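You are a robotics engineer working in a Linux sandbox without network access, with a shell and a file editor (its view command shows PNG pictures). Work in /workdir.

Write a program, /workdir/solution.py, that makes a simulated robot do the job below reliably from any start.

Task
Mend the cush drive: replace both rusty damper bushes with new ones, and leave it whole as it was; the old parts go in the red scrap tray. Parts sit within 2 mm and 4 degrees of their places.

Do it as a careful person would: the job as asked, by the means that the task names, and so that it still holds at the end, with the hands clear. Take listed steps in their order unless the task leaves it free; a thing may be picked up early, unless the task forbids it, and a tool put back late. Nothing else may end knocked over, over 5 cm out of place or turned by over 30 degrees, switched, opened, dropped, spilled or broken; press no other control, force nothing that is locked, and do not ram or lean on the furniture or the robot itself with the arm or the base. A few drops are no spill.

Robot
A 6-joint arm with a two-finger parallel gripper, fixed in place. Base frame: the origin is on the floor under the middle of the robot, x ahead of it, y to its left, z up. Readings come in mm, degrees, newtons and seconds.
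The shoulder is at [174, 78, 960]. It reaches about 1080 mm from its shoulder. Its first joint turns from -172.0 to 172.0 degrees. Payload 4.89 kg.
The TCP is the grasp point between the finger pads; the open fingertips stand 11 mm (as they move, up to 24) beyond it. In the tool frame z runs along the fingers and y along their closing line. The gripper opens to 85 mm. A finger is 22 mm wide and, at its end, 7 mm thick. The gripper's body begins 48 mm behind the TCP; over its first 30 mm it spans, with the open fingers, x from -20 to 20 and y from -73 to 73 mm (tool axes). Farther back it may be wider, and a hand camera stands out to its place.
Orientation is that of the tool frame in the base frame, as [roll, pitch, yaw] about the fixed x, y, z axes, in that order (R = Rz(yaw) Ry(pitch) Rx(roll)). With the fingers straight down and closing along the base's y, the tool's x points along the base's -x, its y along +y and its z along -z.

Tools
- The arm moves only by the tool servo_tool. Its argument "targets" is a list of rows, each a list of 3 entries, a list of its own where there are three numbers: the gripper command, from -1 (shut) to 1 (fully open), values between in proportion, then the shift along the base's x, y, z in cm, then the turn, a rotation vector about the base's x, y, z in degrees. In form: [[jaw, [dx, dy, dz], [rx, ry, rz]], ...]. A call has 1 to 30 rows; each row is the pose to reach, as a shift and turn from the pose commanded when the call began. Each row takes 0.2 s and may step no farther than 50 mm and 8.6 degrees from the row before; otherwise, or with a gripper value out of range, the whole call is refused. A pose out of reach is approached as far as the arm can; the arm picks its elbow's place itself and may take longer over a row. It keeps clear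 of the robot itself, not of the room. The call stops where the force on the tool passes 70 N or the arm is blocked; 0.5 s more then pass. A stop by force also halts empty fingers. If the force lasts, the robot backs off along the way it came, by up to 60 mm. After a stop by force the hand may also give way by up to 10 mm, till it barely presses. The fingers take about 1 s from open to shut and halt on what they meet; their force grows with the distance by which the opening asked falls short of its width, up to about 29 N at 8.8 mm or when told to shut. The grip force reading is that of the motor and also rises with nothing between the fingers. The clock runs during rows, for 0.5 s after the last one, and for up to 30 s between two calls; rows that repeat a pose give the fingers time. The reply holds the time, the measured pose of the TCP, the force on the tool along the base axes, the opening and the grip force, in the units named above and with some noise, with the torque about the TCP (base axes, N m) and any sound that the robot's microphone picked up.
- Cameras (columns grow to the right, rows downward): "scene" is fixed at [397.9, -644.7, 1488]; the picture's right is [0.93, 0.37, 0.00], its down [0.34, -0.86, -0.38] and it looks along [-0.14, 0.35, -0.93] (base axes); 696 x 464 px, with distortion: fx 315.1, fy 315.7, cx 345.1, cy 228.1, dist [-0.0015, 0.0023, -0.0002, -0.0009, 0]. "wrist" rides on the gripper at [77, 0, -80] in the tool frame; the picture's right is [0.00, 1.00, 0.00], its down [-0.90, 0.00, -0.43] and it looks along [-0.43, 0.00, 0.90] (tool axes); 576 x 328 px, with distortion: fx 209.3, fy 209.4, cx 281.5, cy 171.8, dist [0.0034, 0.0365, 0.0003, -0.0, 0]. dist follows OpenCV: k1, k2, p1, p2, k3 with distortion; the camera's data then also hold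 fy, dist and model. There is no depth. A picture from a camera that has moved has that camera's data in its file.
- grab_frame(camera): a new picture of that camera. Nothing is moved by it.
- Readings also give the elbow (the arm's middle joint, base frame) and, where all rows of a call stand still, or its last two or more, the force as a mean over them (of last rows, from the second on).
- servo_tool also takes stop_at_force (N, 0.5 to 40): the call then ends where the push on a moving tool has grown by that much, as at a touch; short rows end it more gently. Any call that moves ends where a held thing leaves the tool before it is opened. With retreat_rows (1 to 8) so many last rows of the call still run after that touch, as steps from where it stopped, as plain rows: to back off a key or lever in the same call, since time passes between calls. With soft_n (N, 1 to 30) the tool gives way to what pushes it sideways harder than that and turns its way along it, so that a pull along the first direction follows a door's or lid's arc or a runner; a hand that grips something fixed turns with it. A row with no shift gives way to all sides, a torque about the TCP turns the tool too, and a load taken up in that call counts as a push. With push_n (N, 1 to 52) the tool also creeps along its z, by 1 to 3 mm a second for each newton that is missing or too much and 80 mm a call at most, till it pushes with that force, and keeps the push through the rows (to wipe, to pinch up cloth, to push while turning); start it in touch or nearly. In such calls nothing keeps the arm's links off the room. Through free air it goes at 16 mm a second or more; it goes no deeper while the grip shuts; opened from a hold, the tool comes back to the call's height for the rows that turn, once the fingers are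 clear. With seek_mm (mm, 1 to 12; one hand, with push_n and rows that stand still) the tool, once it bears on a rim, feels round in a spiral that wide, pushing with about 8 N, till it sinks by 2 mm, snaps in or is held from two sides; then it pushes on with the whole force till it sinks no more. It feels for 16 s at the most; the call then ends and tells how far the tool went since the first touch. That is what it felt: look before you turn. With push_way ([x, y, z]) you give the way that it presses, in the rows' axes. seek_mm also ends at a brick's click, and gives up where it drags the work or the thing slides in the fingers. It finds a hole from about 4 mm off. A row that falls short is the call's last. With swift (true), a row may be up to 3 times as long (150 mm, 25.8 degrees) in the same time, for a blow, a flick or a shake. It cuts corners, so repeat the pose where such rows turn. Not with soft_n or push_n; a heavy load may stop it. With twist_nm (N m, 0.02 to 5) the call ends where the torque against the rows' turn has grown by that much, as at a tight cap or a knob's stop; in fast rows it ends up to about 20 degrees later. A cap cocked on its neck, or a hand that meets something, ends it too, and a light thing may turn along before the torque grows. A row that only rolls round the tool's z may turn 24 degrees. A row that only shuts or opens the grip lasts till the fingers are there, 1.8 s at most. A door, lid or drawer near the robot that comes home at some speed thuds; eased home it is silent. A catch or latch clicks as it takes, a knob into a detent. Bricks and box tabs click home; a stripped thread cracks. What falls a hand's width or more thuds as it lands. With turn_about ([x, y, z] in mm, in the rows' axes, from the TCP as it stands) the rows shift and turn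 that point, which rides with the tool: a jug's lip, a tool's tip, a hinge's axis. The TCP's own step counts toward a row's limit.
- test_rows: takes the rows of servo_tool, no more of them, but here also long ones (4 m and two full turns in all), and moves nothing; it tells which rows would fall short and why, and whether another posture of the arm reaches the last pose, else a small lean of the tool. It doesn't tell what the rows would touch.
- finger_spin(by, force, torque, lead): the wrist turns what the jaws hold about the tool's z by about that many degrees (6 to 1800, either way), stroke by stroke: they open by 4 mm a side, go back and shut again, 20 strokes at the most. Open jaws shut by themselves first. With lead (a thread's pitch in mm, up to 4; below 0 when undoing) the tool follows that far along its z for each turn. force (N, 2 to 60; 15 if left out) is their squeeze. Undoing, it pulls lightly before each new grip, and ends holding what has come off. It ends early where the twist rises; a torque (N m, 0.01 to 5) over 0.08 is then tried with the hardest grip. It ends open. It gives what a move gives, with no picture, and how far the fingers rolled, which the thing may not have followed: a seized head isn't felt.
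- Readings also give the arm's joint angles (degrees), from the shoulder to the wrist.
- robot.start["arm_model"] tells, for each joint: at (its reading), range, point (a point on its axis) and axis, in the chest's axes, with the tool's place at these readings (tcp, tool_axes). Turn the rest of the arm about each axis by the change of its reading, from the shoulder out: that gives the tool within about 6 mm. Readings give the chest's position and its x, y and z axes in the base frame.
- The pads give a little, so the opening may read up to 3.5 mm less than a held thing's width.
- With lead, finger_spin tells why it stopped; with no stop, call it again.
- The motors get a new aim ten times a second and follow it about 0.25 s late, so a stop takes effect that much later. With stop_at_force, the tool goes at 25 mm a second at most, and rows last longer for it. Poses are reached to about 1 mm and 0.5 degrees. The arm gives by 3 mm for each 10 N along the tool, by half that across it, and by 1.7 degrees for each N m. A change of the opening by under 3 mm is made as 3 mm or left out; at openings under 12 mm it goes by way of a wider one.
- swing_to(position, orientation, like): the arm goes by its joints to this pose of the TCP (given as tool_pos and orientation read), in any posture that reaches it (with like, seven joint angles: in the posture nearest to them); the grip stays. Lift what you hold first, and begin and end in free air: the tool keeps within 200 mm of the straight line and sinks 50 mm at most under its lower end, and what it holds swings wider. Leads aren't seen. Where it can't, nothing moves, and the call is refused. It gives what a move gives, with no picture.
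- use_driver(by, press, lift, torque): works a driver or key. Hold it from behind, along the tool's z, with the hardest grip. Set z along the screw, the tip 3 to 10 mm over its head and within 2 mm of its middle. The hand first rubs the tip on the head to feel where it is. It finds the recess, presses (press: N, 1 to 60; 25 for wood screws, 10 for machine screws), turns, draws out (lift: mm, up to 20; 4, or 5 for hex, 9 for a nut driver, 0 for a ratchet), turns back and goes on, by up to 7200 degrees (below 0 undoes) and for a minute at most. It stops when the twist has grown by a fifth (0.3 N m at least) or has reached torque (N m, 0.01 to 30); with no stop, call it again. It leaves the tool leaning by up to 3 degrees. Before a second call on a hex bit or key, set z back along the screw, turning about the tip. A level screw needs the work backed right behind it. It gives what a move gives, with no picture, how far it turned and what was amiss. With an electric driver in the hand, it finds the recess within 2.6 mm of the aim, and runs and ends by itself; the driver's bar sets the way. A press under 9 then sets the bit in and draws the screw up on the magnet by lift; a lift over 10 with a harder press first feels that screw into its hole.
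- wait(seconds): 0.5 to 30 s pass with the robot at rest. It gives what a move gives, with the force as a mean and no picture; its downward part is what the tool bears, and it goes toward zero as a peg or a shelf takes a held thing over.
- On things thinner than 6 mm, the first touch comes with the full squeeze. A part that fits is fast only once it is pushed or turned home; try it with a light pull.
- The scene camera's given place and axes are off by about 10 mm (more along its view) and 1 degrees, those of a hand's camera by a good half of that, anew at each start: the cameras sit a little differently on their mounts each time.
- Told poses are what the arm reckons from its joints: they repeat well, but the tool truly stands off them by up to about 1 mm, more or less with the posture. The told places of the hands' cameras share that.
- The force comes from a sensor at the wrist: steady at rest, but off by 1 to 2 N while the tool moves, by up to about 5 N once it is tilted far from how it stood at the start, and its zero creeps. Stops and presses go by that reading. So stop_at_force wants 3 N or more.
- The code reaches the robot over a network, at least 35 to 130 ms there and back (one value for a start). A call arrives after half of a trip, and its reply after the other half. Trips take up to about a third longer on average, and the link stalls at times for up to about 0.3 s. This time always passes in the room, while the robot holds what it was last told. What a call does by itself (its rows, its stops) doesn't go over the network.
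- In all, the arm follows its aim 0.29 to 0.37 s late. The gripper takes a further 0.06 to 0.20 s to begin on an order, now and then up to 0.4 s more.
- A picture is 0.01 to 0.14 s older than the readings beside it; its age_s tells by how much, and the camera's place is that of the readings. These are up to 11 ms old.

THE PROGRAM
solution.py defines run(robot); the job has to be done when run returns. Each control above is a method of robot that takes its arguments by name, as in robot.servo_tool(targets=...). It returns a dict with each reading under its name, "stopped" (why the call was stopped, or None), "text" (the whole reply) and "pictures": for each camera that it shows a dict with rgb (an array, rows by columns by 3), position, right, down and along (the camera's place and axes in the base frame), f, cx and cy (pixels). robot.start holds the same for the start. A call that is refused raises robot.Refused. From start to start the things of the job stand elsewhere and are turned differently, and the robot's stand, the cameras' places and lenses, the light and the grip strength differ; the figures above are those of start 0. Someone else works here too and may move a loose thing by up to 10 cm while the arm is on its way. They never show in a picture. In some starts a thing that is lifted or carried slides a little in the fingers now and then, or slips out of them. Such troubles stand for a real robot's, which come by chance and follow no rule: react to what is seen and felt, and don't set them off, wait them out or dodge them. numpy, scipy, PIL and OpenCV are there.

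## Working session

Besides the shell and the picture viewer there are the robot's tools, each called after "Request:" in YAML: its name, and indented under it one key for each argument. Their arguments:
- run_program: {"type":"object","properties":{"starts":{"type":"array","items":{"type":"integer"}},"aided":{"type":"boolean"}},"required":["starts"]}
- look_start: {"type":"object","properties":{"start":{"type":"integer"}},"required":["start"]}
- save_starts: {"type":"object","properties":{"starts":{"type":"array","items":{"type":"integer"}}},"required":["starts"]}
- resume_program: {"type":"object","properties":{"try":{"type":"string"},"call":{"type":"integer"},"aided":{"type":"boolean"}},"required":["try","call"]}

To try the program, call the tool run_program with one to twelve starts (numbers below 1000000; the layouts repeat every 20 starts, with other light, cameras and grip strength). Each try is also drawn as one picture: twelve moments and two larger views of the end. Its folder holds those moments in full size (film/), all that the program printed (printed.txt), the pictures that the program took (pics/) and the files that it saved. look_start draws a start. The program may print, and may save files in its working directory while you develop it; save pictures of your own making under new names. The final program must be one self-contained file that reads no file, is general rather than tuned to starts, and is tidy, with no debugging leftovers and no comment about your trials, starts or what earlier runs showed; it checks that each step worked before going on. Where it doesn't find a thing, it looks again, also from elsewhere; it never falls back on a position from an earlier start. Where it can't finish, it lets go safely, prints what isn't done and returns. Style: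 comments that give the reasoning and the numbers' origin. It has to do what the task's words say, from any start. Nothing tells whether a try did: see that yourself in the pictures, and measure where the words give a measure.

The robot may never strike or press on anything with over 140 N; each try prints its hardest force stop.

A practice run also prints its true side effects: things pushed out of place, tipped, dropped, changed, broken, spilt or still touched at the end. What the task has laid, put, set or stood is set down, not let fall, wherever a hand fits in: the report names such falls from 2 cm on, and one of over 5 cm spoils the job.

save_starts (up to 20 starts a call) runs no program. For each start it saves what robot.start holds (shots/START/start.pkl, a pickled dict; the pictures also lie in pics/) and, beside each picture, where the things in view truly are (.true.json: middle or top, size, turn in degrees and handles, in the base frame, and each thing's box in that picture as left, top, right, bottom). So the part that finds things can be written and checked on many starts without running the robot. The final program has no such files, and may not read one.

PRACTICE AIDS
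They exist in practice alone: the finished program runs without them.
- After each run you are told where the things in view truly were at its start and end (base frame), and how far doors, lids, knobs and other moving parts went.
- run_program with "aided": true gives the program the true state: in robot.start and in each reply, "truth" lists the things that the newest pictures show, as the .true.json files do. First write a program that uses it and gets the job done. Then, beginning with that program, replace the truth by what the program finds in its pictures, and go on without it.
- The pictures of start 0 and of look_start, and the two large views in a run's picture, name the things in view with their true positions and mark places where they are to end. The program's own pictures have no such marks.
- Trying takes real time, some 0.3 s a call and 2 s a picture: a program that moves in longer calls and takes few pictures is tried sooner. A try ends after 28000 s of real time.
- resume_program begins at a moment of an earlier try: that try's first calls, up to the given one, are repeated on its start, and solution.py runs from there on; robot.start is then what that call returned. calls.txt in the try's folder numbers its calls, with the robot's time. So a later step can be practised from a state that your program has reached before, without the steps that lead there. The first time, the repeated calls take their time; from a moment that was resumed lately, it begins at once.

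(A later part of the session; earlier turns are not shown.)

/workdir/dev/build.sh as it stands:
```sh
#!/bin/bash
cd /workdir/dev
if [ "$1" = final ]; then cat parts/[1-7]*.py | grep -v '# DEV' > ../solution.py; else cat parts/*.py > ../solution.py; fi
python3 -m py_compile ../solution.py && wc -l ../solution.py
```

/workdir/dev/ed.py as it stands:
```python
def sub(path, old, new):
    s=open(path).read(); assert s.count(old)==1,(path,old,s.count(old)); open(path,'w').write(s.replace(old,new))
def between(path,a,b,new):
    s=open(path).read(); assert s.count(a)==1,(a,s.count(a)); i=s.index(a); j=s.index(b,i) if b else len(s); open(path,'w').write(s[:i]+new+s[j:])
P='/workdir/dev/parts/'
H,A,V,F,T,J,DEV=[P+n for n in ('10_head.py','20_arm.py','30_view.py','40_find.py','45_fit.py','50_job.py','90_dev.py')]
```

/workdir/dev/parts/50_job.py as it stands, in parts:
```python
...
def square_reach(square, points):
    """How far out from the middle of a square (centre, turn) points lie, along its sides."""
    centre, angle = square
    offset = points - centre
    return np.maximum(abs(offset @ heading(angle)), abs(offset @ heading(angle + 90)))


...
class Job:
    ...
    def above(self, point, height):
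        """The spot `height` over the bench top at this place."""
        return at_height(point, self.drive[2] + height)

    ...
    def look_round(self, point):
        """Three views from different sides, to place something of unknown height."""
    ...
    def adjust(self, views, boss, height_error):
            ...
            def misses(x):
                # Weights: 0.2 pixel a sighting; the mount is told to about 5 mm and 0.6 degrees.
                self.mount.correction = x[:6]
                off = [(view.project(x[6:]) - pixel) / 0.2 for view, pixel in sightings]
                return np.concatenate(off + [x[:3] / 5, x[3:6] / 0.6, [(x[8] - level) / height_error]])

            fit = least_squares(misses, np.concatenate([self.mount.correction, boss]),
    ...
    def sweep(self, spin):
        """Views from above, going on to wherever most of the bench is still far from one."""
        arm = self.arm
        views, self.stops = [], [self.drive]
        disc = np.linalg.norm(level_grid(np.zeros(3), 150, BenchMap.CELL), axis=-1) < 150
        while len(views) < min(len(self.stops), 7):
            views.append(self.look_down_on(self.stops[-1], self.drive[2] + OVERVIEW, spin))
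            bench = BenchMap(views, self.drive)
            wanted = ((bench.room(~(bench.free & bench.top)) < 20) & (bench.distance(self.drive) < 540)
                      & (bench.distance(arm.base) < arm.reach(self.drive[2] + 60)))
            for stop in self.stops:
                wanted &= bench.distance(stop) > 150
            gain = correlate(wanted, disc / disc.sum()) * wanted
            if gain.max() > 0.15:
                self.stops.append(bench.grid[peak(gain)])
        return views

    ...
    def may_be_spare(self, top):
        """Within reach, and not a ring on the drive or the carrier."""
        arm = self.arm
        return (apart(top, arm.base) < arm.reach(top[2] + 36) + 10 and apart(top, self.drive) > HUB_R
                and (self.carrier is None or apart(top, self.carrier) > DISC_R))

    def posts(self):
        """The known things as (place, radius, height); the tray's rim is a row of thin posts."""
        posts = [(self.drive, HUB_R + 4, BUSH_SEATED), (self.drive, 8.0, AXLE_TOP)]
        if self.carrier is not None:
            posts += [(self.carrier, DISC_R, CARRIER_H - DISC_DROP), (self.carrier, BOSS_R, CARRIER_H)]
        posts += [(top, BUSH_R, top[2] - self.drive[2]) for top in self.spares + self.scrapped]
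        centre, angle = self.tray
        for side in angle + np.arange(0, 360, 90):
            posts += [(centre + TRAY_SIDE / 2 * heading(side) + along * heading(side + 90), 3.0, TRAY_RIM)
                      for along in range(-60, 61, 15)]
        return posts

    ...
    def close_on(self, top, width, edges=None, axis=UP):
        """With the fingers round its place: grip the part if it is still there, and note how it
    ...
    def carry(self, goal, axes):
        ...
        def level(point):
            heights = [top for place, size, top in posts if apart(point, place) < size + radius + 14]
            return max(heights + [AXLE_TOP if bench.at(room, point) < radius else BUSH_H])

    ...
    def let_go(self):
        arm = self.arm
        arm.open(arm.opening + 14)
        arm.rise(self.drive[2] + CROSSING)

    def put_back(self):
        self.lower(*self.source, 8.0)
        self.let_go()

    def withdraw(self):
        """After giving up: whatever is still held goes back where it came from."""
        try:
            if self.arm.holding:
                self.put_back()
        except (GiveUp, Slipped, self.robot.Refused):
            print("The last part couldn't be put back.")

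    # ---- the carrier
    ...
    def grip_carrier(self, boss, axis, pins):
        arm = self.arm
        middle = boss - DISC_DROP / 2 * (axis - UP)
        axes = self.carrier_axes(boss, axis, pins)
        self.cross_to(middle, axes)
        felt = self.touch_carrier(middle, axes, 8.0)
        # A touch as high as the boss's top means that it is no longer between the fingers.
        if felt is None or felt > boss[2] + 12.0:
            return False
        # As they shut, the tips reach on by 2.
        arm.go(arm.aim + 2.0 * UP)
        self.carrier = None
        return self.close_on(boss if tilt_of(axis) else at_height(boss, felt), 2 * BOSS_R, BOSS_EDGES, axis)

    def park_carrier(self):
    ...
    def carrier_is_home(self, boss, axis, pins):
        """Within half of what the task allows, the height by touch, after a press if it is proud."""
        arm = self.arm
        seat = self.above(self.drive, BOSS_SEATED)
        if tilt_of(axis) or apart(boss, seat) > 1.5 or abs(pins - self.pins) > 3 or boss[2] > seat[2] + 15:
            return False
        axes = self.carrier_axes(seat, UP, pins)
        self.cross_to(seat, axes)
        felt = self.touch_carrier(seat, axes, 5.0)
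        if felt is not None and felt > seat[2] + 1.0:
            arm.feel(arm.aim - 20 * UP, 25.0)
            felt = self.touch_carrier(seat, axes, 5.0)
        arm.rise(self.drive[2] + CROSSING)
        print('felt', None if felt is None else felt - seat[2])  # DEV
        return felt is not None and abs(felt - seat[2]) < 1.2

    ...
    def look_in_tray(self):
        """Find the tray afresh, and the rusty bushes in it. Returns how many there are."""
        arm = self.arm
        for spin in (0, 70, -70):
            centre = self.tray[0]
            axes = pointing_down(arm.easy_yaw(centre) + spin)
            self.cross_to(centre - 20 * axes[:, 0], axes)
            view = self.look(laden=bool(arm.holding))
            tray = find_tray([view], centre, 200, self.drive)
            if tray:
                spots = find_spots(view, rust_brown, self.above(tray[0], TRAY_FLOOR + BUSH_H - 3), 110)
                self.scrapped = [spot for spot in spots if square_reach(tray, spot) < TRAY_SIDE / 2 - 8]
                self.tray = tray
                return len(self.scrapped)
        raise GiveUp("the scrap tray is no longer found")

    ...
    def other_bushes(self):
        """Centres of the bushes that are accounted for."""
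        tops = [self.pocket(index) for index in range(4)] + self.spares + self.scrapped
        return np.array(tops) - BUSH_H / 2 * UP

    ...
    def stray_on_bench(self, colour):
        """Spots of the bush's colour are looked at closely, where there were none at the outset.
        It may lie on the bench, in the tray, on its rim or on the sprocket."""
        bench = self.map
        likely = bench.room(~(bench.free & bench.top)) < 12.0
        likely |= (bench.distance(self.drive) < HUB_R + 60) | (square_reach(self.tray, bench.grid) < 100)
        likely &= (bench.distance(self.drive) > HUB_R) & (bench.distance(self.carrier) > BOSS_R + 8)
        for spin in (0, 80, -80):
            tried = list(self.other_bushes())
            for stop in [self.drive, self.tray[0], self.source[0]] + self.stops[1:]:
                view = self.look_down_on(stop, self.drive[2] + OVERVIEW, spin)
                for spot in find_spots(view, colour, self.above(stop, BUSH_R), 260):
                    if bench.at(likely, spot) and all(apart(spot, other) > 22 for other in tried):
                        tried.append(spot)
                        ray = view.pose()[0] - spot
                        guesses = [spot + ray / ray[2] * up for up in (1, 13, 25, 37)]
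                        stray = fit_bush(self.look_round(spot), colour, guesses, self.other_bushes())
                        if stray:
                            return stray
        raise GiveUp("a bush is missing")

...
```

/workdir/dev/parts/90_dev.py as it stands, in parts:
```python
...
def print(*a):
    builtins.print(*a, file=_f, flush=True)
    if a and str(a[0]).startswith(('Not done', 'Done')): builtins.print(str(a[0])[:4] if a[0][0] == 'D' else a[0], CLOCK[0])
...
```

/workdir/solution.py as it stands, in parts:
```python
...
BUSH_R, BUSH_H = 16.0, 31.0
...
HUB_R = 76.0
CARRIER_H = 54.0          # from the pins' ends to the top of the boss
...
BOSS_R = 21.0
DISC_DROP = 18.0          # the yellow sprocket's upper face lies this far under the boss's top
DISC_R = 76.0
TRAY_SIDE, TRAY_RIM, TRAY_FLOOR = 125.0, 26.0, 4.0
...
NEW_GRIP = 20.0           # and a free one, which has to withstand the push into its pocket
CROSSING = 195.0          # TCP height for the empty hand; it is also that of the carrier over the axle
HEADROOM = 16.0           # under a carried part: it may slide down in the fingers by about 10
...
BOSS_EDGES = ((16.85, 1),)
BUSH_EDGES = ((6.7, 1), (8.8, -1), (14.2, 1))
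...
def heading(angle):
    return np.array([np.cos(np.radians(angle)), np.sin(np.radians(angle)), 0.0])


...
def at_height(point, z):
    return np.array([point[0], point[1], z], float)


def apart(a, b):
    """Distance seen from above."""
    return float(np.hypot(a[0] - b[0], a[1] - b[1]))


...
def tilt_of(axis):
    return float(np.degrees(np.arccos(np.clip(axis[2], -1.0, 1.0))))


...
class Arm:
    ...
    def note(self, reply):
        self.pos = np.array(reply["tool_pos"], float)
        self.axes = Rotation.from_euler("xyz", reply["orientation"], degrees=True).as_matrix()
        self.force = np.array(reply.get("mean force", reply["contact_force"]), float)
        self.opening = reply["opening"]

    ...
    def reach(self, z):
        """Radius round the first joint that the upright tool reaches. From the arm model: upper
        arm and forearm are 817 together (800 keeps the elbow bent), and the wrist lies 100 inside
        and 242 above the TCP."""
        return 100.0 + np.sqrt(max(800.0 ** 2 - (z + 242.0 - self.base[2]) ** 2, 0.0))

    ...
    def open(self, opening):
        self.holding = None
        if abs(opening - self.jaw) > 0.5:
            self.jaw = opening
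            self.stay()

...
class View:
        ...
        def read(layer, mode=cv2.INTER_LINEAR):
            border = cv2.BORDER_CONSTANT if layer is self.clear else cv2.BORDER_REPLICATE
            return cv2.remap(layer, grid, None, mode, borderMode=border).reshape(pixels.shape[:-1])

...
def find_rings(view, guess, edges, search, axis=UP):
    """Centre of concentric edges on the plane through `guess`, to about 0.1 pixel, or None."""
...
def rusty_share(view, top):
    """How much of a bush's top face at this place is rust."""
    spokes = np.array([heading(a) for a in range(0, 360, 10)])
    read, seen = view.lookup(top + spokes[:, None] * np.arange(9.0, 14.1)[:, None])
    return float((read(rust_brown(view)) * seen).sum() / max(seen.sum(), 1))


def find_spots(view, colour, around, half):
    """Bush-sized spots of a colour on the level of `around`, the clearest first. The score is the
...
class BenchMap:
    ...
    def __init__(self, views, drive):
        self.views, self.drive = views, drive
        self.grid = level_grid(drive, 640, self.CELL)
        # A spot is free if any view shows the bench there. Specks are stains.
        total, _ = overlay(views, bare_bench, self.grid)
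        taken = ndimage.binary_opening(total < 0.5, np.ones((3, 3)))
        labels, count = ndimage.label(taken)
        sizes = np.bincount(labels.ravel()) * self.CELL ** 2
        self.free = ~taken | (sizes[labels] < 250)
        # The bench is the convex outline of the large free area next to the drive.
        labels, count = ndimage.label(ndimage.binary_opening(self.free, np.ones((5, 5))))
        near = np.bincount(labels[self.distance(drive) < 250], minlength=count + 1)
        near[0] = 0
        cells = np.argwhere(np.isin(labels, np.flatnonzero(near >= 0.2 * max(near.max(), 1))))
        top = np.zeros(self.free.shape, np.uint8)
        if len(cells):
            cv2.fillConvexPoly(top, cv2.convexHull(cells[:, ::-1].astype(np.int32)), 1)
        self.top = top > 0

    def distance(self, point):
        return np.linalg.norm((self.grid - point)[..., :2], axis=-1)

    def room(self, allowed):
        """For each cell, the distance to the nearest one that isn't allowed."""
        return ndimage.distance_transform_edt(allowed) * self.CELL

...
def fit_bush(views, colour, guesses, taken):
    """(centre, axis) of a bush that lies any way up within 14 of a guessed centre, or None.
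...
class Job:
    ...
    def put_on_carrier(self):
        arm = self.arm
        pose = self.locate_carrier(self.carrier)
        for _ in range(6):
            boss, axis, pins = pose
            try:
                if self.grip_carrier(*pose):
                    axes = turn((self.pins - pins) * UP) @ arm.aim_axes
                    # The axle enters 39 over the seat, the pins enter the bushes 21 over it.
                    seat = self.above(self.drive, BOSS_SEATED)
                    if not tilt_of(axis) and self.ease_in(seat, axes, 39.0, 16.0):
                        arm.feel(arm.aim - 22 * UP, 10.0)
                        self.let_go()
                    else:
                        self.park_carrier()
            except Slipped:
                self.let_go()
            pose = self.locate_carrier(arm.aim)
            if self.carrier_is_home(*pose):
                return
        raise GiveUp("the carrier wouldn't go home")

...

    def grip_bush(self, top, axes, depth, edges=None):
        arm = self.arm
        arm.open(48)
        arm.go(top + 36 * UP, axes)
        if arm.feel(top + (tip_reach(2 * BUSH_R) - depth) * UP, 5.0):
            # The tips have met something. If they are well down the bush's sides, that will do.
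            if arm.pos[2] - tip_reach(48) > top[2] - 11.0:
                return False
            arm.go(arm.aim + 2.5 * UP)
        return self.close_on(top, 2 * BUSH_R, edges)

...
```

```bash
cd /workdir/dev && cp -r parts parts_v3 && python3 - <<'EOF'
from ed import *
sub(H,"CROSSING = 195.0          # TCP height for the empty hand; it is also that of the carrier over the axle",
      "CROSSING = 195.0          # TCP height for the empty hand, and for the carrier over the axle")
sub(J,"""                return np.concatenate(off + [x[:3] / 5, x[3:6] / 0.6, [(x[8] - level) / height_error]])
""","""                priors = [x[:3] / 5, x[3:6] / 0.6, [(x[8] - level) / height_error]]
                return np.concatenate(off + priors)
""")
sub(J,"""            wanted = ((bench.room(~(bench.free & bench.top)) < 20) & (bench.distance(self.drive) < 540)
                      & (bench.distance(arm.base) < arm.reach(self.drive[2] + 60)))
""","""            wanted = bench.room(~(bench.free & bench.top)) < 20
            wanted &= bench.distance(self.drive) < 540
            wanted &= bench.distance(arm.base) < arm.reach(self.drive[2] + 60)
""")
sub(J,"""        return (apart(top, arm.base) < arm.reach(top[2] + 36) + 10 and apart(top, self.drive) > HUB_R
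                and (self.carrier""","""        return (apart(top, arm.base) < arm.reach(top[2] + 36) + 10
                and apart(top, self.drive) > HUB_R
                and (self.carrier""")
sub(J,"""            posts += [(self.carrier, DISC_R, CARRIER_H - DISC_DROP), (self.carrier, BOSS_R, CARRIER_H)]
""","""            posts += [(self.carrier, DISC_R, CARRIER_H - DISC_DROP),
                      (self.carrier, BOSS_R, CARRIER_H)]
""")
sub(J,"""            posts += [(centre + TRAY_SIDE / 2 * heading(side) + along * heading(side + 90), 3.0, TRAY_RIM)
                      for along""","""            middle = centre + TRAY_SIDE / 2 * heading(side)
            posts += [(middle + along * heading(side + 90), 3.0, TRAY_RIM)
                      for along""")
sub(J,"""            heights = [top for place, size, top in posts if apart(point, place) < size + radius + 14]
            return max(heights + [""","""            tops = [top for place, size, top in posts if apart(point, place) < size + radius + 14]
            return max(tops + [""")
sub(J,"""        return self.close_on(boss if tilt_of(axis) else at_height(boss, felt), 2 * BOSS_R, BOSS_EDGES, axis)
""","""        top = boss if tilt_of(axis) else at_height(boss, felt)
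        return self.close_on(top, 2 * BOSS_R, BOSS_EDGES, axis)
""")
sub(J,'''"""Within half of what the task allows, the height by touch, after a press if it is proud."""''',
      '''"""True if it sits well within the 2 mm and 4 degrees that the task allows. The height is
        taken by touch, after a press if it stands proud."""''')
sub(J,"""        if tilt_of(axis) or apart(boss, seat) > 1.5 or abs(pins - self.pins) > 3 or boss[2] > seat[2] + 15:
""","""        if (tilt_of(axis) or apart(boss, seat) > 1.5 or abs(pins - self.pins) > 3
                or boss[2] > seat[2] + 15):
""")
sub(J,"""                spots = find_spots(view, rust_brown, self.above(tray[0], TRAY_FLOOR + BUSH_H - 3), 110)
                self.scrapped = [spot for spot in spots if square_reach(tray, spot) < TRAY_SIDE / 2 - 8]
""","""                middle = self.above(tray[0], TRAY_FLOOR + BUSH_H - 3)
                self.scrapped = [spot for spot in find_spots(view, rust_brown, middle, 110)
                                 if square_reach(tray, spot) < TRAY_SIDE / 2 - 8]
""")
sub(J,"""        likely |= (bench.distance(self.drive) < HUB_R + 60) | (square_reach(self.tray, bench.grid) < 100)
""","""        likely |= bench.distance(self.drive) < HUB_R + 60
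        likely |= square_reach(self.tray, bench.grid) < 100
""")
sub(J,"""                        stray = fit_bush(self.look_round(spot), colour, guesses, self.other_bushes())
""","""                        views = self.look_round(spot)
                        stray = fit_bush(views, colour, guesses, self.other_bushes())
""")
sub(J,'''        """After giving up: whatever is still held goes back where it came from."""
        try:
            if self.arm.holding:
                self.put_back()
        except (GiveUp, Slipped, self.robot.Refused):
            print("The last part couldn't be put back.")
''','''        """After giving up: what is still held goes back where it came from, and the hand rises."""
        try:
            if self.arm.holding:
                self.put_back()
            elif self.drive is not None:
                self.let_go()
        except (GiveUp, Slipped, self.robot.Refused):
            print("The hand couldn't be emptied and drawn clear.")
''')
sub(V,"""        labels, count = ndimage.label(taken)
""","""        labels, _ = ndimage.label(taken)
""") if open(V).read().count("labels, count = ndimage.label(taken)") else sub(F,"""        labels, count = ndimage.label(taken)
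""","""        labels, _ = ndimage.label(taken)
""")
EOF
sed -n 470,490p parts/50_job.py; cd /workdir; dev/build.sh final; awk 'length>100' solution.py
python3 - <<'EOF'
import ast,re
src=open('/workdir/solution.py').read()
t=ast.parse(src)
names=[]
for n in ast.walk(t):
    if isinstance(n,(ast.FunctionDef,ast.ClassDef)): names.append(n.name)
for n in t.body:
    if isinstance(n,ast.Assign):
        for x in ast.walk(n.targets[0]):
            if isinstance(x,ast.Name): names.append(x.id)
for n in names:
    if len(re.findall(r'\b'+n+r'\b',src))<2: print('unused',n)
# unused locals / attrs
for f in ast.walk(t):
    if isinstance(f,ast.FunctionDef):
        st={x.id for x in ast.walk(f) if isinstance(x,ast.Name) and isinstance(x.ctx,ast.Store)}|{a.arg for a in f.args.args}
        ld={x.id for x in ast.walk(f) if isinstance(x,ast.Name) and isinstance(x.ctx,ast.Load)}
        u=st-ld-{'_','self'}
        if u: print(f.name,u)
st={x.attr for x in ast.walk(t) if isinstance(x,ast.Attribute) and isinstance(x.ctx,ast.Store)}
ld={x.attr for x in ast.walk(t) if isinstance(x,ast.Attribute) and isinstance(x.ctx,ast.Load)}
print('attrs',st-ld)
EOF
```

```text
    # ---- the bushes

    def pocket(self, index):
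        """The top of a bush that is home in this pocket."""
        return self.above(self.drive + POCKET_CIRCLE * heading(self.pins + 90 * index), BUSH_SEATED)

    def pocket_axes(self, index):
        """The fingers close along the pockets' circle, where the axle leaves them room."""
        easy = self.arm.easy_yaw(self.drive)
        return pointing_down(easy + wrap(self.pins + 90 * index - easy, 180.0))

    def inspect(self):
        """What each pocket holds. The camera stands nearly over the axle, which then hides none."""
        arm = self.arm
        axes = pointing_down(arm.easy_yaw(self.drive))
        self.cross_to(self.drive - 50 * axes[:, 0], axes)
        arm.open(85)
        view = self.look()
        states = ["rusty" if rusty_share(view, top) > 0.4
                  else "empty" if find_rings(view, top, BUSH_EDGES, 3.0) is None else "sound"
1460 ../solution.py
put_on_carrier {'boss'}
attrs {'force', 'views'}
```

View /workdir/runs/030_start110/film.png

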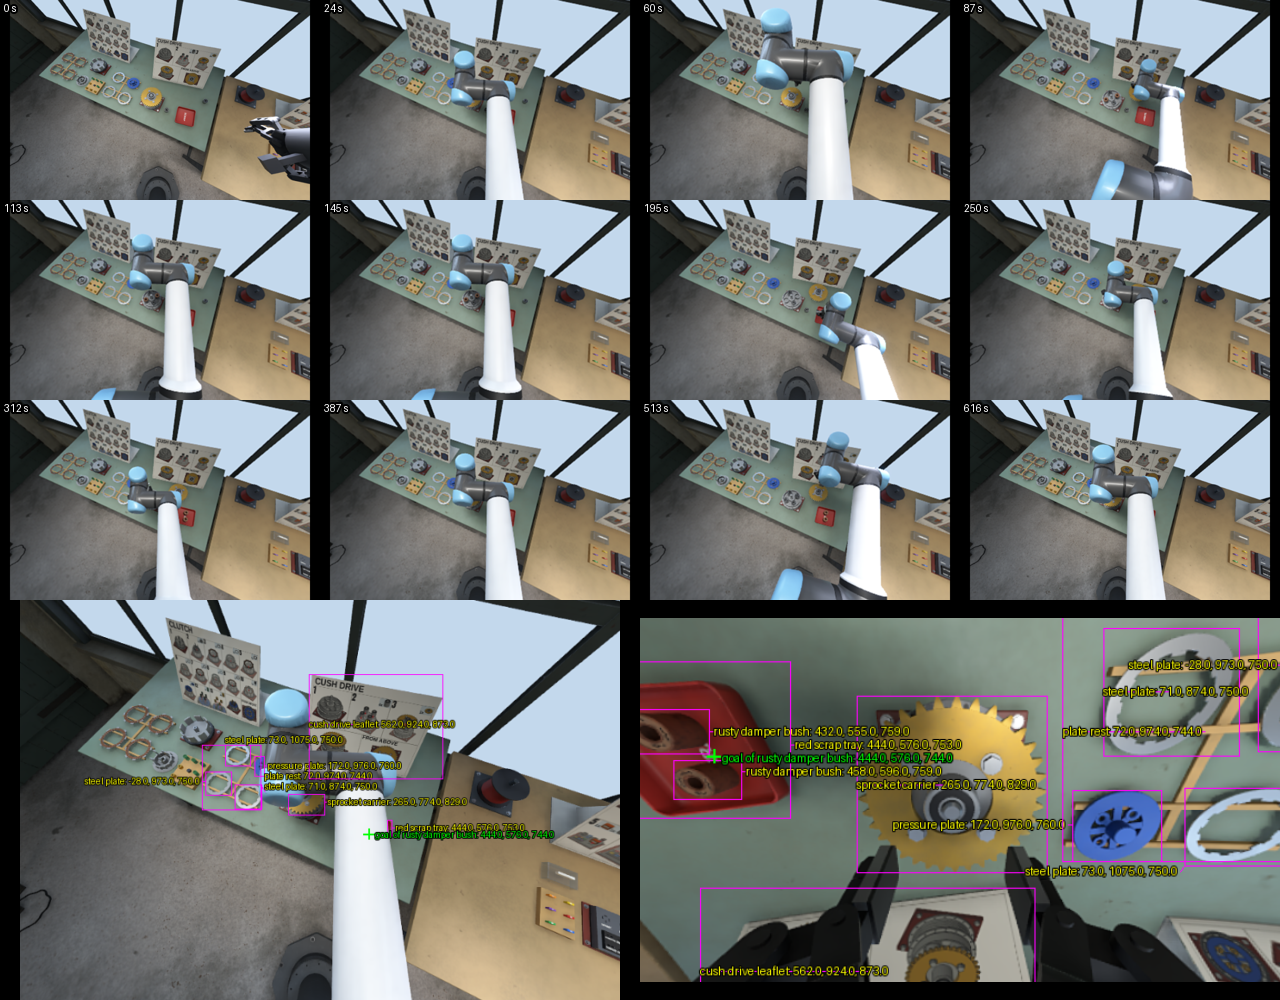

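```bash
cd /workdir/dev && grep -n "force\b" parts/90_dev.py; grep -n "\.views" parts/*.py; python3 - <<'EOF'
from ed import *
sub(A,"""        self.force = np.array(reply.get("mean force", reply["contact_force"]), float)
""","")
sub(F,"        self.views, self.drive = views, drive\n","")
sub(J,"            boss, axis, pins = pose\n            try:","            _, axis, pins = pose\n            try:")
between(J,'        states = ["rusty" if',"    def grip_bush",'''        return ["rusty" if rusty_share(view, top) > 0.4
                else "empty" if find_rings(view, top, BUSH_EDGES, 3.0) is None else "sound"
                for top in map(self.pocket, range(4))]

''')
EOF
grep -n "bench\.drive\|map\.drive\|bench\.views\|arm\.force" parts/*.py; sed -n '/^class BenchMap/,/^def silhouette/p' ../solution.py | grep -n "self.drive"; cd /workdir; dev/build.sh final; grep -n -i "dev\b\|QUALITY\|print(\|truth\|open(\"\|pickle\|start [0-9]\|trial" solution.py
```

```text
60:        print(f" {CALLS[0]} {who} n={len(k['targets'])} {o or ''} p={rep['tool_pos']} o={rep['orientation']} F={rep['contact_force']} w={rep['opening']} g={rep['grip_force']} {(rep['stopped'] or '')[:60]} {rep.get('sound','')}{[l[45:130] for l in rep['text'].splitlines() if 'out of reach' in l] or ''}{[l for l in rep['text'].splitlines() if 'sound' in l or 'heard' in l] or ''}")
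parts/40_find.py:115:        self.views, self.drive = views, drive
7:        self.views, self.drive = views, drive
1457 ../solution.py
1065:            print("The hand couldn't be emptied and drawn clear.")
1454:        print("Done: both bushes are changed and the carrier is home.")
1456:        print(f"Not done: {', '.join(name for name, _ in steps)}; {why}.")
```

Request:
run_program:
  starts: [121,122,123,124,125,126,127,128,129,130]

```text
start 121: the program ran to its end; ended at 420 s after 223 calls; force stops 0; side effects: none; picture: runs/031_start121/film.png
truly, at the start (base frame, mm): damper bush middle [684.0, 86.0, 755.0], turned 179.0 degrees; damper bush middle [550.0, -45.0, 755.0], turned -29.0 degrees; sprocket carrier middle [535.0, 310.0, 829.0], turned -90.0 degrees; cush scrap top [539.0, 129.0, 744.0], turned 63.0 degrees; steel plate middle [468.0, 518.0, 750.0], turned -69.0 degrees
truly, at the end (base frame, mm): sprocket carrier middle [535.0, 310.0, 829.0], turned -90.0 degrees; rusty damper bush middle [564.0, 136.0, 759.0], turned -30.0 degrees; rusty damper bush middle [515.0, 125.0, 759.0], turned -33.0 degrees; cush scrap top [539.0, 129.0, 744.0], turned 63.0 degrees; red scrap tray middle [539.0, 129.0, 753.0], turned 63.0 degrees; steel plate middle [468.0, 518.0, 750.0], turned -69.0 degrees; pressure plate middle [612.0, 518.0, 760.0], turned -80.0 degrees; plate rest middle [540.0, 588.0, 744.0], turned -90.0 degrees; cush drive leaflet middle [844.0, 205.0, 873.0], turned -87.0 degrees; steel plate middle [468.0, 658.0, 750.0], turned -83.0 degrees; steel plate middle [612.0, 658.0, 750.0], turned -55.0 degrees
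Done: both bushes are changed and the carrier is home.

start 122: the program ran to its end; ended at 398 s after 214 calls; force stops 0; side effects: none; picture: runs/031_start122/film.png
truly, at the start (base frame, mm): damper bush middle [664.0, 405.0, 755.0], turned 117.0 degrees; damper bush middle [425.0, 568.0, 755.0], turned 94.0 degrees; sprocket carrier middle [301.0, 527.0, 829.0], turned -45.0 degrees; cush scrap top [491.0, 354.0, 744.0], turned 168.0 degrees; steel plate middle [106.0, 626.0, 750.0], turned -24.0 degrees; steel plate middle [7.0, 725.0, 750.0], turned -38.0 degrees
truly, at the end (base frame, mm): sprocket carrier middle [301.0, 527.0, 829.0], turned -45.0 degrees; rusty damper bush middle [509.0, 368.0, 759.0], turned -6.0 degrees; rusty damper bush middle [473.0, 332.0, 759.0], turned 0.0 degrees; cush scrap top [491.0, 354.0, 744.0], turned 168.0 degrees; steel plate middle [106.0, 626.0, 750.0], turned -24.0 degrees; pressure plate middle [208.0, 728.0, 760.0], turned -35.0 degrees; red scrap tray middle [491.0, 354.0, 753.0], turned 168.0 degrees; plate rest middle [107.0, 727.0, 744.0], turned -45.0 degrees; cush drive leaflet middle [641.0, 671.0, 873.0], turned -49.0 degrees; steel plate middle [7.0, 725.0, 750.0], turned -38.0 degrees; steel plate middle [109.0, 827.0, 750.0], turned -10.0 degrees
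Done: both bushes are changed and the carrier is home.

start 123: the program ran to its end; ended at 403 s after 208 calls; force stops 0; side effects: none; picture: runs/031_start123/film.png
truly, at the start (base frame, mm): damper bush middle [705.0, 86.0, 755.0], turned -52.0 degrees; damper bush middle [545.0, 41.0, 755.0], turned 102.0 degrees; damper bush middle [555.0, 180.0, 807.0], turned -90.0 degrees; sprocket carrier middle [585.0, 210.0, 829.0], turned -90.0 degrees; cush scrap top [669.0, -156.0, 744.0], turned -112.0 degrees; red scrap tray middle [669.0, -156.0, 753.0], turned -112.0 degrees; cush drive leaflet middle [898.0, 33.0, 873.0], turned -96.0 degrees
truly, at the end (base frame, mm): sprocket carrier middle [585.0, 210.0, 829.0], turned -90.0 degrees; rusty damper bush middle [646.0, -150.0, 759.0], turned -59.0 degrees; rusty damper bush middle [692.0, -162.0, 759.0], turned -59.0 degrees; cush scrap top [669.0, -156.0, 744.0], turned -112.0 degrees; steel plate middle [518.0, 418.0, 750.0], turned -69.0 degrees; pressure plate middle [662.0, 418.0, 760.0], turned -80.0 degrees; plate rest middle [590.0, 488.0, 744.0], turned -90.0 degrees; cush drive leaflet middle [898.0, 33.0, 873.0], turned -96.0 degrees; steel plate middle [518.0, 558.0, 750.0], turned -83.0 degrees; steel plate middle [662.0, 558.0, 750.0], turned -55.0 degrees; red scrap tray middle [669.0, -156.0, 753.0], turned -112.0 degrees
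Done: both bushes are changed and the carrier is home.

start 124: the program ran to its end; ended at 378 s after 210 calls; force stops 0; side effects: none; picture: runs/031_start124/film.png
truly, at the start (base frame, mm): damper bush middle [822.0, 99.0, 755.0], turned -138.0 degrees; damper bush middle [795.0, -1.0, 755.0], turned 49.0 degrees; sprocket carrier middle [685.0, 210.0, 829.0], turned -90.0 degrees; cush scrap top [651.0, -49.0, 744.0], turned 147.0 degrees; red scrap tray middle [651.0, -49.0, 753.0], turned 147.0 degrees
truly, at the end (base frame, mm): sprocket carrier middle [685.0, 210.0, 829.0], turned -90.0 degrees; rusty damper bush middle [625.0, -49.0, 759.0], turned -50.0 degrees; rusty damper bush middle [673.0, -53.0, 759.0], turned -50.0 degrees; cush scrap top [651.0, -49.0, 744.0], turned 147.0 degrees; steel plate middle [618.0, 418.0, 750.0], turned -69.0 degrees; pressure plate middle [762.0, 418.0, 760.0], turned -80.0 degrees; red scrap tray middle [651.0, -49.0, 753.0], turned 147.0 degrees; cush drive leaflet middle [973.0, 71.0, 873.0], turned -89.0 degrees; plate rest middle [690.0, 488.0, 744.0], turned -90.0 degrees; steel plate middle [618.0, 558.0, 750.0], turned -83.0 degrees; steel plate middle [762.0, 558.0, 750.0], turned -55.0 degrees
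Done: both bushes are changed and the carrier is home.

start 125: the program ran to its end; ended at 305 s after 164 calls; force stops 0; side effects: none; picture: runs/031_start125/film.png
truly, at the start (base frame, mm): damper bush middle [362.0, 664.0, 755.0], turned -18.0 degrees; damper bush middle [440.0, 559.0, 755.0], turned 132.0 degrees; damper bush middle [230.0, 626.0, 807.0], turned -45.0 degrees; sprocket carrier middle [230.0, 668.0, 829.0], turned -45.0 degrees; cush scrap top [288.0, 498.0, 744.0], turned -84.0 degrees; red scrap tray middle [288.0, 498.0, 753.0], turned -84.0 degrees
truly, at the end (base frame, mm): damper bush middle [362.0, 664.0, 755.0], turned -18.0 degrees; damper bush middle [230.0, 710.0, 807.0], turned -45.0 degrees; damper bush middle [230.0, 626.0, 807.0], turned -45.0 degrees; sprocket carrier middle [464.0, 431.0, 767.0], turned -44.0 degrees; rusty damper bush middle [297.0, 519.0, 759.0], turned 21.0 degrees; rusty damper bush middle [187.0, 664.0, 822.0], turned -44.0 degrees; cush scrap top [288.0, 498.0, 744.0], turned -84.0 degrees; red scrap tray middle [288.0, 498.0, 753.0], turned -84.0 degrees; steel plate middle [35.0, 768.0, 750.0], turned -24.0 degrees; pressure plate middle [137.0, 870.0, 760.0], turned -35.0 degrees; plate rest middle [37.0, 868.0, 744.0], turned -45.0 degrees; cush drive leaflet middle [542.0, 785.0, 873.0], turned -59.0 degrees; steel plate middle [-64.0, 867.0, 750.0], turned -38.0 degrees; steel plate middle [38.0, 969.0, 750.0], turned -10.0 degrees
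Not done: changing the bushes, putting the carrier back on; an old bush wouldn't go into the tray.

start 126: the program ran to its end; ended at 394 s after 215 calls; force stops 0; side effects: none; picture: runs/031_start126/film.png
truly, at the start (base frame, mm): damper bush middle [283.0, 500.0, 755.0], turned -175.0 degrees; damper bush middle [639.0, 526.0, 755.0], turned 54.0 degrees; sprocket carrier middle [194.0, 633.0, 829.0], turned -45.0 degrees; cush scrap top [471.0, 424.0, 744.0], turned -46.0 degrees; red scrap tray middle [471.0, 424.0, 753.0], turned -46.0 degrees
truly, at the end (base frame, mm): sprocket carrier middle [195.0, 633.0, 829.0], turned -45.0 degrees; rusty damper bush middle [487.0, 440.0, 759.0], turned 1.0 degrees; rusty damper bush middle [454.0, 406.0, 759.0], turned 0.0 degrees; cush scrap top [471.0, 424.0, 744.0], turned -46.0 degrees; steel plate middle [0.0, 733.0, 750.0], turned -24.0 degrees; pressure plate middle [102.0, 834.0, 760.0], turned -35.0 degrees; cush drive leaflet middle [465.0, 796.0, 873.0], turned -34.0 degrees; plate rest middle [1.0, 833.0, 744.0], turned -45.0 degrees; red scrap tray middle [471.0, 424.0, 753.0], turned -46.0 degrees; steel plate middle [-99.0, 832.0, 750.0], turned -38.0 degrees; steel plate middle [3.0, 933.0, 750.0], turned -10.0 degrees
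Done: both bushes are changed and the carrier is home.

start 127: the program ran to its end; ended at 522 s after 282 calls; force stops 0; side effects: none; picture: runs/031_start127/film.png
truly, at the start (base frame, mm): damper bush middle [818.0, 59.0, 755.0], turned 95.0 degrees; damper bush middle [648.0, 161.0, 755.0], turned 66.0 degrees; damper bush middle [705.0, 280.0, 807.0], turned -90.0 degrees; sprocket carrier middle [735.0, 310.0, 829.0], turned -90.0 degrees; cush scrap top [768.0, -58.0, 744.0], turned -92.0 degrees; red scrap tray middle [768.0, -58.0, 753.0], turned -92.0 degrees
truly, at the end (base frame, mm): sprocket carrier middle [735.0, 310.0, 829.0], turned -90.0 degrees; rusty damper bush middle [745.0, -57.0, 759.0], turned -50.0 degrees; rusty damper bush middle [793.0, -61.0, 759.0], turned -50.0 degrees; cush scrap top [768.0, -58.0, 744.0], turned -92.0 degrees; steel plate middle [668.0, 518.0, 750.0], turned -69.0 degrees; pressure plate middle [812.0, 518.0, 760.0], turned -80.0 degrees; plate rest middle [740.0, 588.0, 744.0], turned -90.0 degrees; cush drive leaflet middle [1029.0, 117.0, 873.0], turned -91.0 degrees; steel plate middle [668.0, 658.0, 750.0], turned -83.0 degrees; steel plate middle [812.0, 658.0, 750.0], turned -55.0 degrees; red scrap tray middle [768.0, -58.0, 753.0], turned -92.0 degrees
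Done: both bushes are changed and the carrier is home.

start 128: the program ran to its end; ended at 409 s after 215 calls; force stops 0; side effects: none; picture: runs/031_start128/film.png
truly, at the start (base frame, mm): damper bush middle [346.0, -611.0, 755.0], turned 117.0 degrees; damper bush middle [238.0, -565.0, 755.0], turned 154.0 degrees; damper bush middle [481.0, -555.0, 807.0], turned -180.0 degrees; sprocket carrier middle [510.0, -585.0, 829.0], turned -180.0 degrees; cush scrap top [130.0, -600.0, 744.0], turned -1.0 degrees; red scrap tray middle [130.0, -600.0, 753.0], turned -1.0 degrees
truly, at the end (base frame, mm): sprocket carrier middle [510.0, -585.0, 829.0], turned -180.0 degrees; rusty damper bush middle [127.0, -577.0, 759.0], turned -130.0 degrees; rusty damper bush middle [132.0, -624.0, 759.0], turned -129.0 degrees; cush scrap top [130.0, -600.0, 744.0], turned -1.0 degrees; steel plate middle [718.0, -518.0, 750.0], turned -159.0 degrees; pressure plate middle [718.0, -662.0, 760.0], turned -170.0 degrees; cush drive leaflet middle [385.0, -859.0, 873.0], turned -175.0 degrees; plate rest middle [788.0, -590.0, 744.0], turned -180.0 degrees; steel plate middle [858.0, -518.0, 750.0], turned -173.0 degrees; steel plate middle [858.0, -662.0, 750.0], turned -145.0 degrees; red scrap tray middle [130.0, -600.0, 753.0], turned -1.0 degrees
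Done: both bushes are changed and the carrier is home.

start 129: the program ran to its end; ended at 412 s after 227 calls; force stops 0; side effects: none; picture: runs/031_start129/film.png
truly, at the start (base frame, mm): damper bush middle [793.0, 16.0, 755.0], turned 118.0 degrees; damper bush middle [830.0, -202.0, 755.0], turned -159.0 degrees; sprocket carrier middle [635.0, 210.0, 829.0], turned -90.0 degrees; cush scrap top [595.0, 36.0, 744.0], turned 94.0 degrees; steel plate middle [568.0, 418.0, 750.0], turned -69.0 degrees; steel plate middle [568.0, 558.0, 750.0], turned -83.0 degrees; plate rest middle [640.0, 488.0, 744.0], turned -90.0 degrees; clutch lifter middle [565.0, 688.0, 755.0], turned -90.0 degrees; parts board middle [565.0, 688.0, 749.0], turned -90.0 degrees; pressure plate middle [712.0, 418.0, 760.0], turned -80.0 degrees
truly, at the end (base frame, mm): sprocket carrier middle [635.0, 210.0, 829.0], turned -90.0 degrees; rusty damper bush middle [620.0, 37.0, 759.0], turned -41.0 degrees; rusty damper bush middle [573.0, 35.0, 759.0], turned -45.0 degrees; cush scrap top [595.0, 36.0, 744.0], turned 94.0 degrees; red scrap tray middle [595.0, 36.0, 753.0], turned 94.0 degrees; steel plate middle [568.0, 418.0, 750.0], turned -69.0 degrees; pressure plate middle [712.0, 418.0, 760.0], turned -80.0 degrees; plate rest middle [640.0, 488.0, 744.0], turned -90.0 degrees; cush drive leaflet middle [952.0, 114.0, 873.0], turned -88.0 degrees; steel plate middle [568.0, 558.0, 750.0], turned -83.0 degrees; steel plate middle [712.0, 558.0, 750.0], turned -55.0 degrees
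Done: both bushes are changed and the carrier is home.

start 130: the program ran to its end; ended at 381 s after 209 calls; force stops 0; side effects: none; picture: runs/031_start130/film.png
truly, at the start (base frame, mm): damper bush middle [633.0, 623.0, 755.0], turned 49.0 degrees; damper bush middle [337.0, 666.0, 755.0], turned 132.0 degrees; sprocket carrier middle [265.0, 774.0, 829.0], turned -45.0 degrees; cush scrap top [444.0, 576.0, 744.0], turned -126.0 degrees; red scrap tray middle [444.0, 576.0, 753.0], turned -126.0 degrees
truly, at the end (base frame, mm): sprocket carrier middle [265.0, 774.0, 829.0], turned -45.0 degrees; rusty damper bush middle [458.0, 596.0, 759.0], turned 11.0 degrees; rusty damper bush middle [433.0, 556.0, 759.0], turned 14.0 degrees; cush scrap top [444.0, 576.0, 744.0], turned -126.0 degrees; steel plate middle [71.0, 874.0, 750.0], turned -24.0 degrees; pressure plate middle [173.0, 976.0, 760.0], turned -35.0 degrees; red scrap tray middle [444.0, 576.0, 753.0], turned -126.0 degrees; plate rest middle [72.0, 974.0, 744.0], turned -45.0 degrees; cush drive leaflet middle [563.0, 924.0, 873.0], turned -36.0 degrees; steel plate middle [-28.0, 973.0, 750.0], turned -38.0 degrees; steel plate middle [74.0, 1075.0, 750.0], turned -10.0 degrees
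Done: both bushes are changed and the carrier is home.
```

```bash
cd /workdir; ls runs/031_start125 runs/031_start125/pics | head -120; sed -n 75,170p runs/031_start125/calls.txt | cut -c1-260
```

```text
runs/031_start125:
calls.txt
film
film.png
pics
printed.txt
solution.py

runs/031_start125/pics:
000_scene.json
000_scene.png
000_wrist.json
000_wrist.png
002_wrist.json
002_wrist.png
005_wrist.json
005_wrist.png
007_wrist.json
007_wrist.png
010_wrist.json
010_wrist.png
012_wrist.json
012_wrist.png
014_wrist.json
014_wrist.png
017_wrist.json
017_wrist.png
019_wrist.json
019_wrist.png
022_wrist.json
022_wrist.png
024_wrist.json
024_wrist.png
035_wrist.json
035_wrist.png
037_wrist.json
037_wrist.png
040_wrist.json
040_wrist.png
042_wrist.json
042_wrist.png
045_wrist.json
045_wrist.png
047_wrist.json
047_wrist.png
050_wrist.json
050_wrist.png
059_wrist.json
059_wrist.png
061_wrist.json
061_wrist.png
078_wrist.json
078_wrist.png
082_wrist.json
082_wrist.png
084_wrist.json
084_wrist.png
087_wrist.json
087_wrist.png
089_wrist.json
089_wrist.png
091_wrist.json
091_wrist.png
110_wrist.json
110_wrist.png
123_wrist.json
123_wrist.png
125_wrist.json
125_wrist.png
127_wrist.json
127_wrist.png
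137_wrist.json
137_wrist.png
139_wrist.json
139_wrist.png
141_wrist.json
141_wrist.png
151_wrist.json
151_wrist.png
153_wrist.json
153_wrist.png
155_wrist.json
155_wrist.png
164_wrist.json
164_wrist.png
167_wrist.json
167_wrist.png
169_wrist.json
169_wrist.png
178_wrist.json
178_wrist.png
180_wrist.json
180_wrist.png
182_wrist.json
182_wrist.png
191_wrist.json
191_wrist.png
194_wrist.json
194_wrist.png
196_wrist.json
196_wrist.png
75 122.6 s servo_tool
76 124.0 s servo_tool
77 126.8 s servo_tool
78 128.3 s servo_tool
79 130.6 s servo_tool
80 132.4 s servo_tool
81 134.0 s servo_tool
82 136.8 s servo_tool
83 137.8 s servo_tool
84 142.5 s servo_tool
85 143.8 s servo_tool
86 147.6 s servo_tool
87 148.6 s servo_tool
88 148.7 s grab_frame
89 151.6 s servo_tool
90 153.3 s servo_tool
91 154.8 s servo_tool
92 157.6 s servo_tool
93 159.2 s servo_tool
94 161.4 s servo_tool
95 162.8 s servo_tool
96 164.8 s servo_tool
97 166.1 s servo_tool
98 168.1 s servo_tool
99 168.2 s grab_frame
100 171.1 s servo_tool
101 171.2 s grab_frame
102 174.2 s servo_tool
103 174.4 s grab_frame
104 180.8 s servo_tool
105 182.5 s servo_tool
106 183.8 s servo_tool
107 185.6 s servo_tool
108 187.6 s servo_tool
109 191.3 s servo_tool
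110 192.9 s servo_tool
111 193.1 s grab_frame
112 196.1 s servo_tool
113 196.3 s grab_frame
114 199.3 s servo_tool
115 199.4 s grab_frame
116 206.3 s servo_tool
117 207.9 s servo_tool
118 209.3 s servo_tool
119 211.0 s servo_tool
120 213.0 s servo_tool
121 216.4 s servo_tool
122 218.1 s servo_tool
123 218.2 s grab_frame
124 221.0 s servo_tool
125 221.2 s grab_frame
126 224.2 s servo_tool
127 224.3 s grab_frame
128 231.2 s servo_tool
129 232.9 s servo_tool
130 234.1 s servo_tool
131 235.8 s servo_tool
132 237.8 s servo_tool
133 241.2 s servo_tool
134 242.9 s servo_tool
135 243.1 s grab_frame
136 246.1 s servo_tool
137 246.3 s grab_frame
138 249.1 s servo_tool
139 249.2 s grab_frame
140 255.9 s servo_tool
141 257.5 s servo_tool
142 258.7 s servo_tool
143 260.4 s servo_tool
144 262.4 s servo_tool
145 266.0 s servo_tool
146 267.7 s servo_tool
147 267.8 s grab_frame
148 270.6 s servo_tool
149 270.7 s grab_frame
150 273.8 s servo_tool
151 273.9 s grab_frame
152 280.4 s servo_tool
153 282.1 s servo_tool
154 283.3 s servo_tool
155 285.3 s servo_tool
156 287.6 s servo_tool
157 291.4 s servo_tool
158 293.1 s servo_tool
159 293.2 s grab_frame
160 296.3 s servo_tool
161 296.4 s grab_frame
162 299.4 s servo_tool
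163 299.6 s grab_frame
164 305.2 s servo_tool
```

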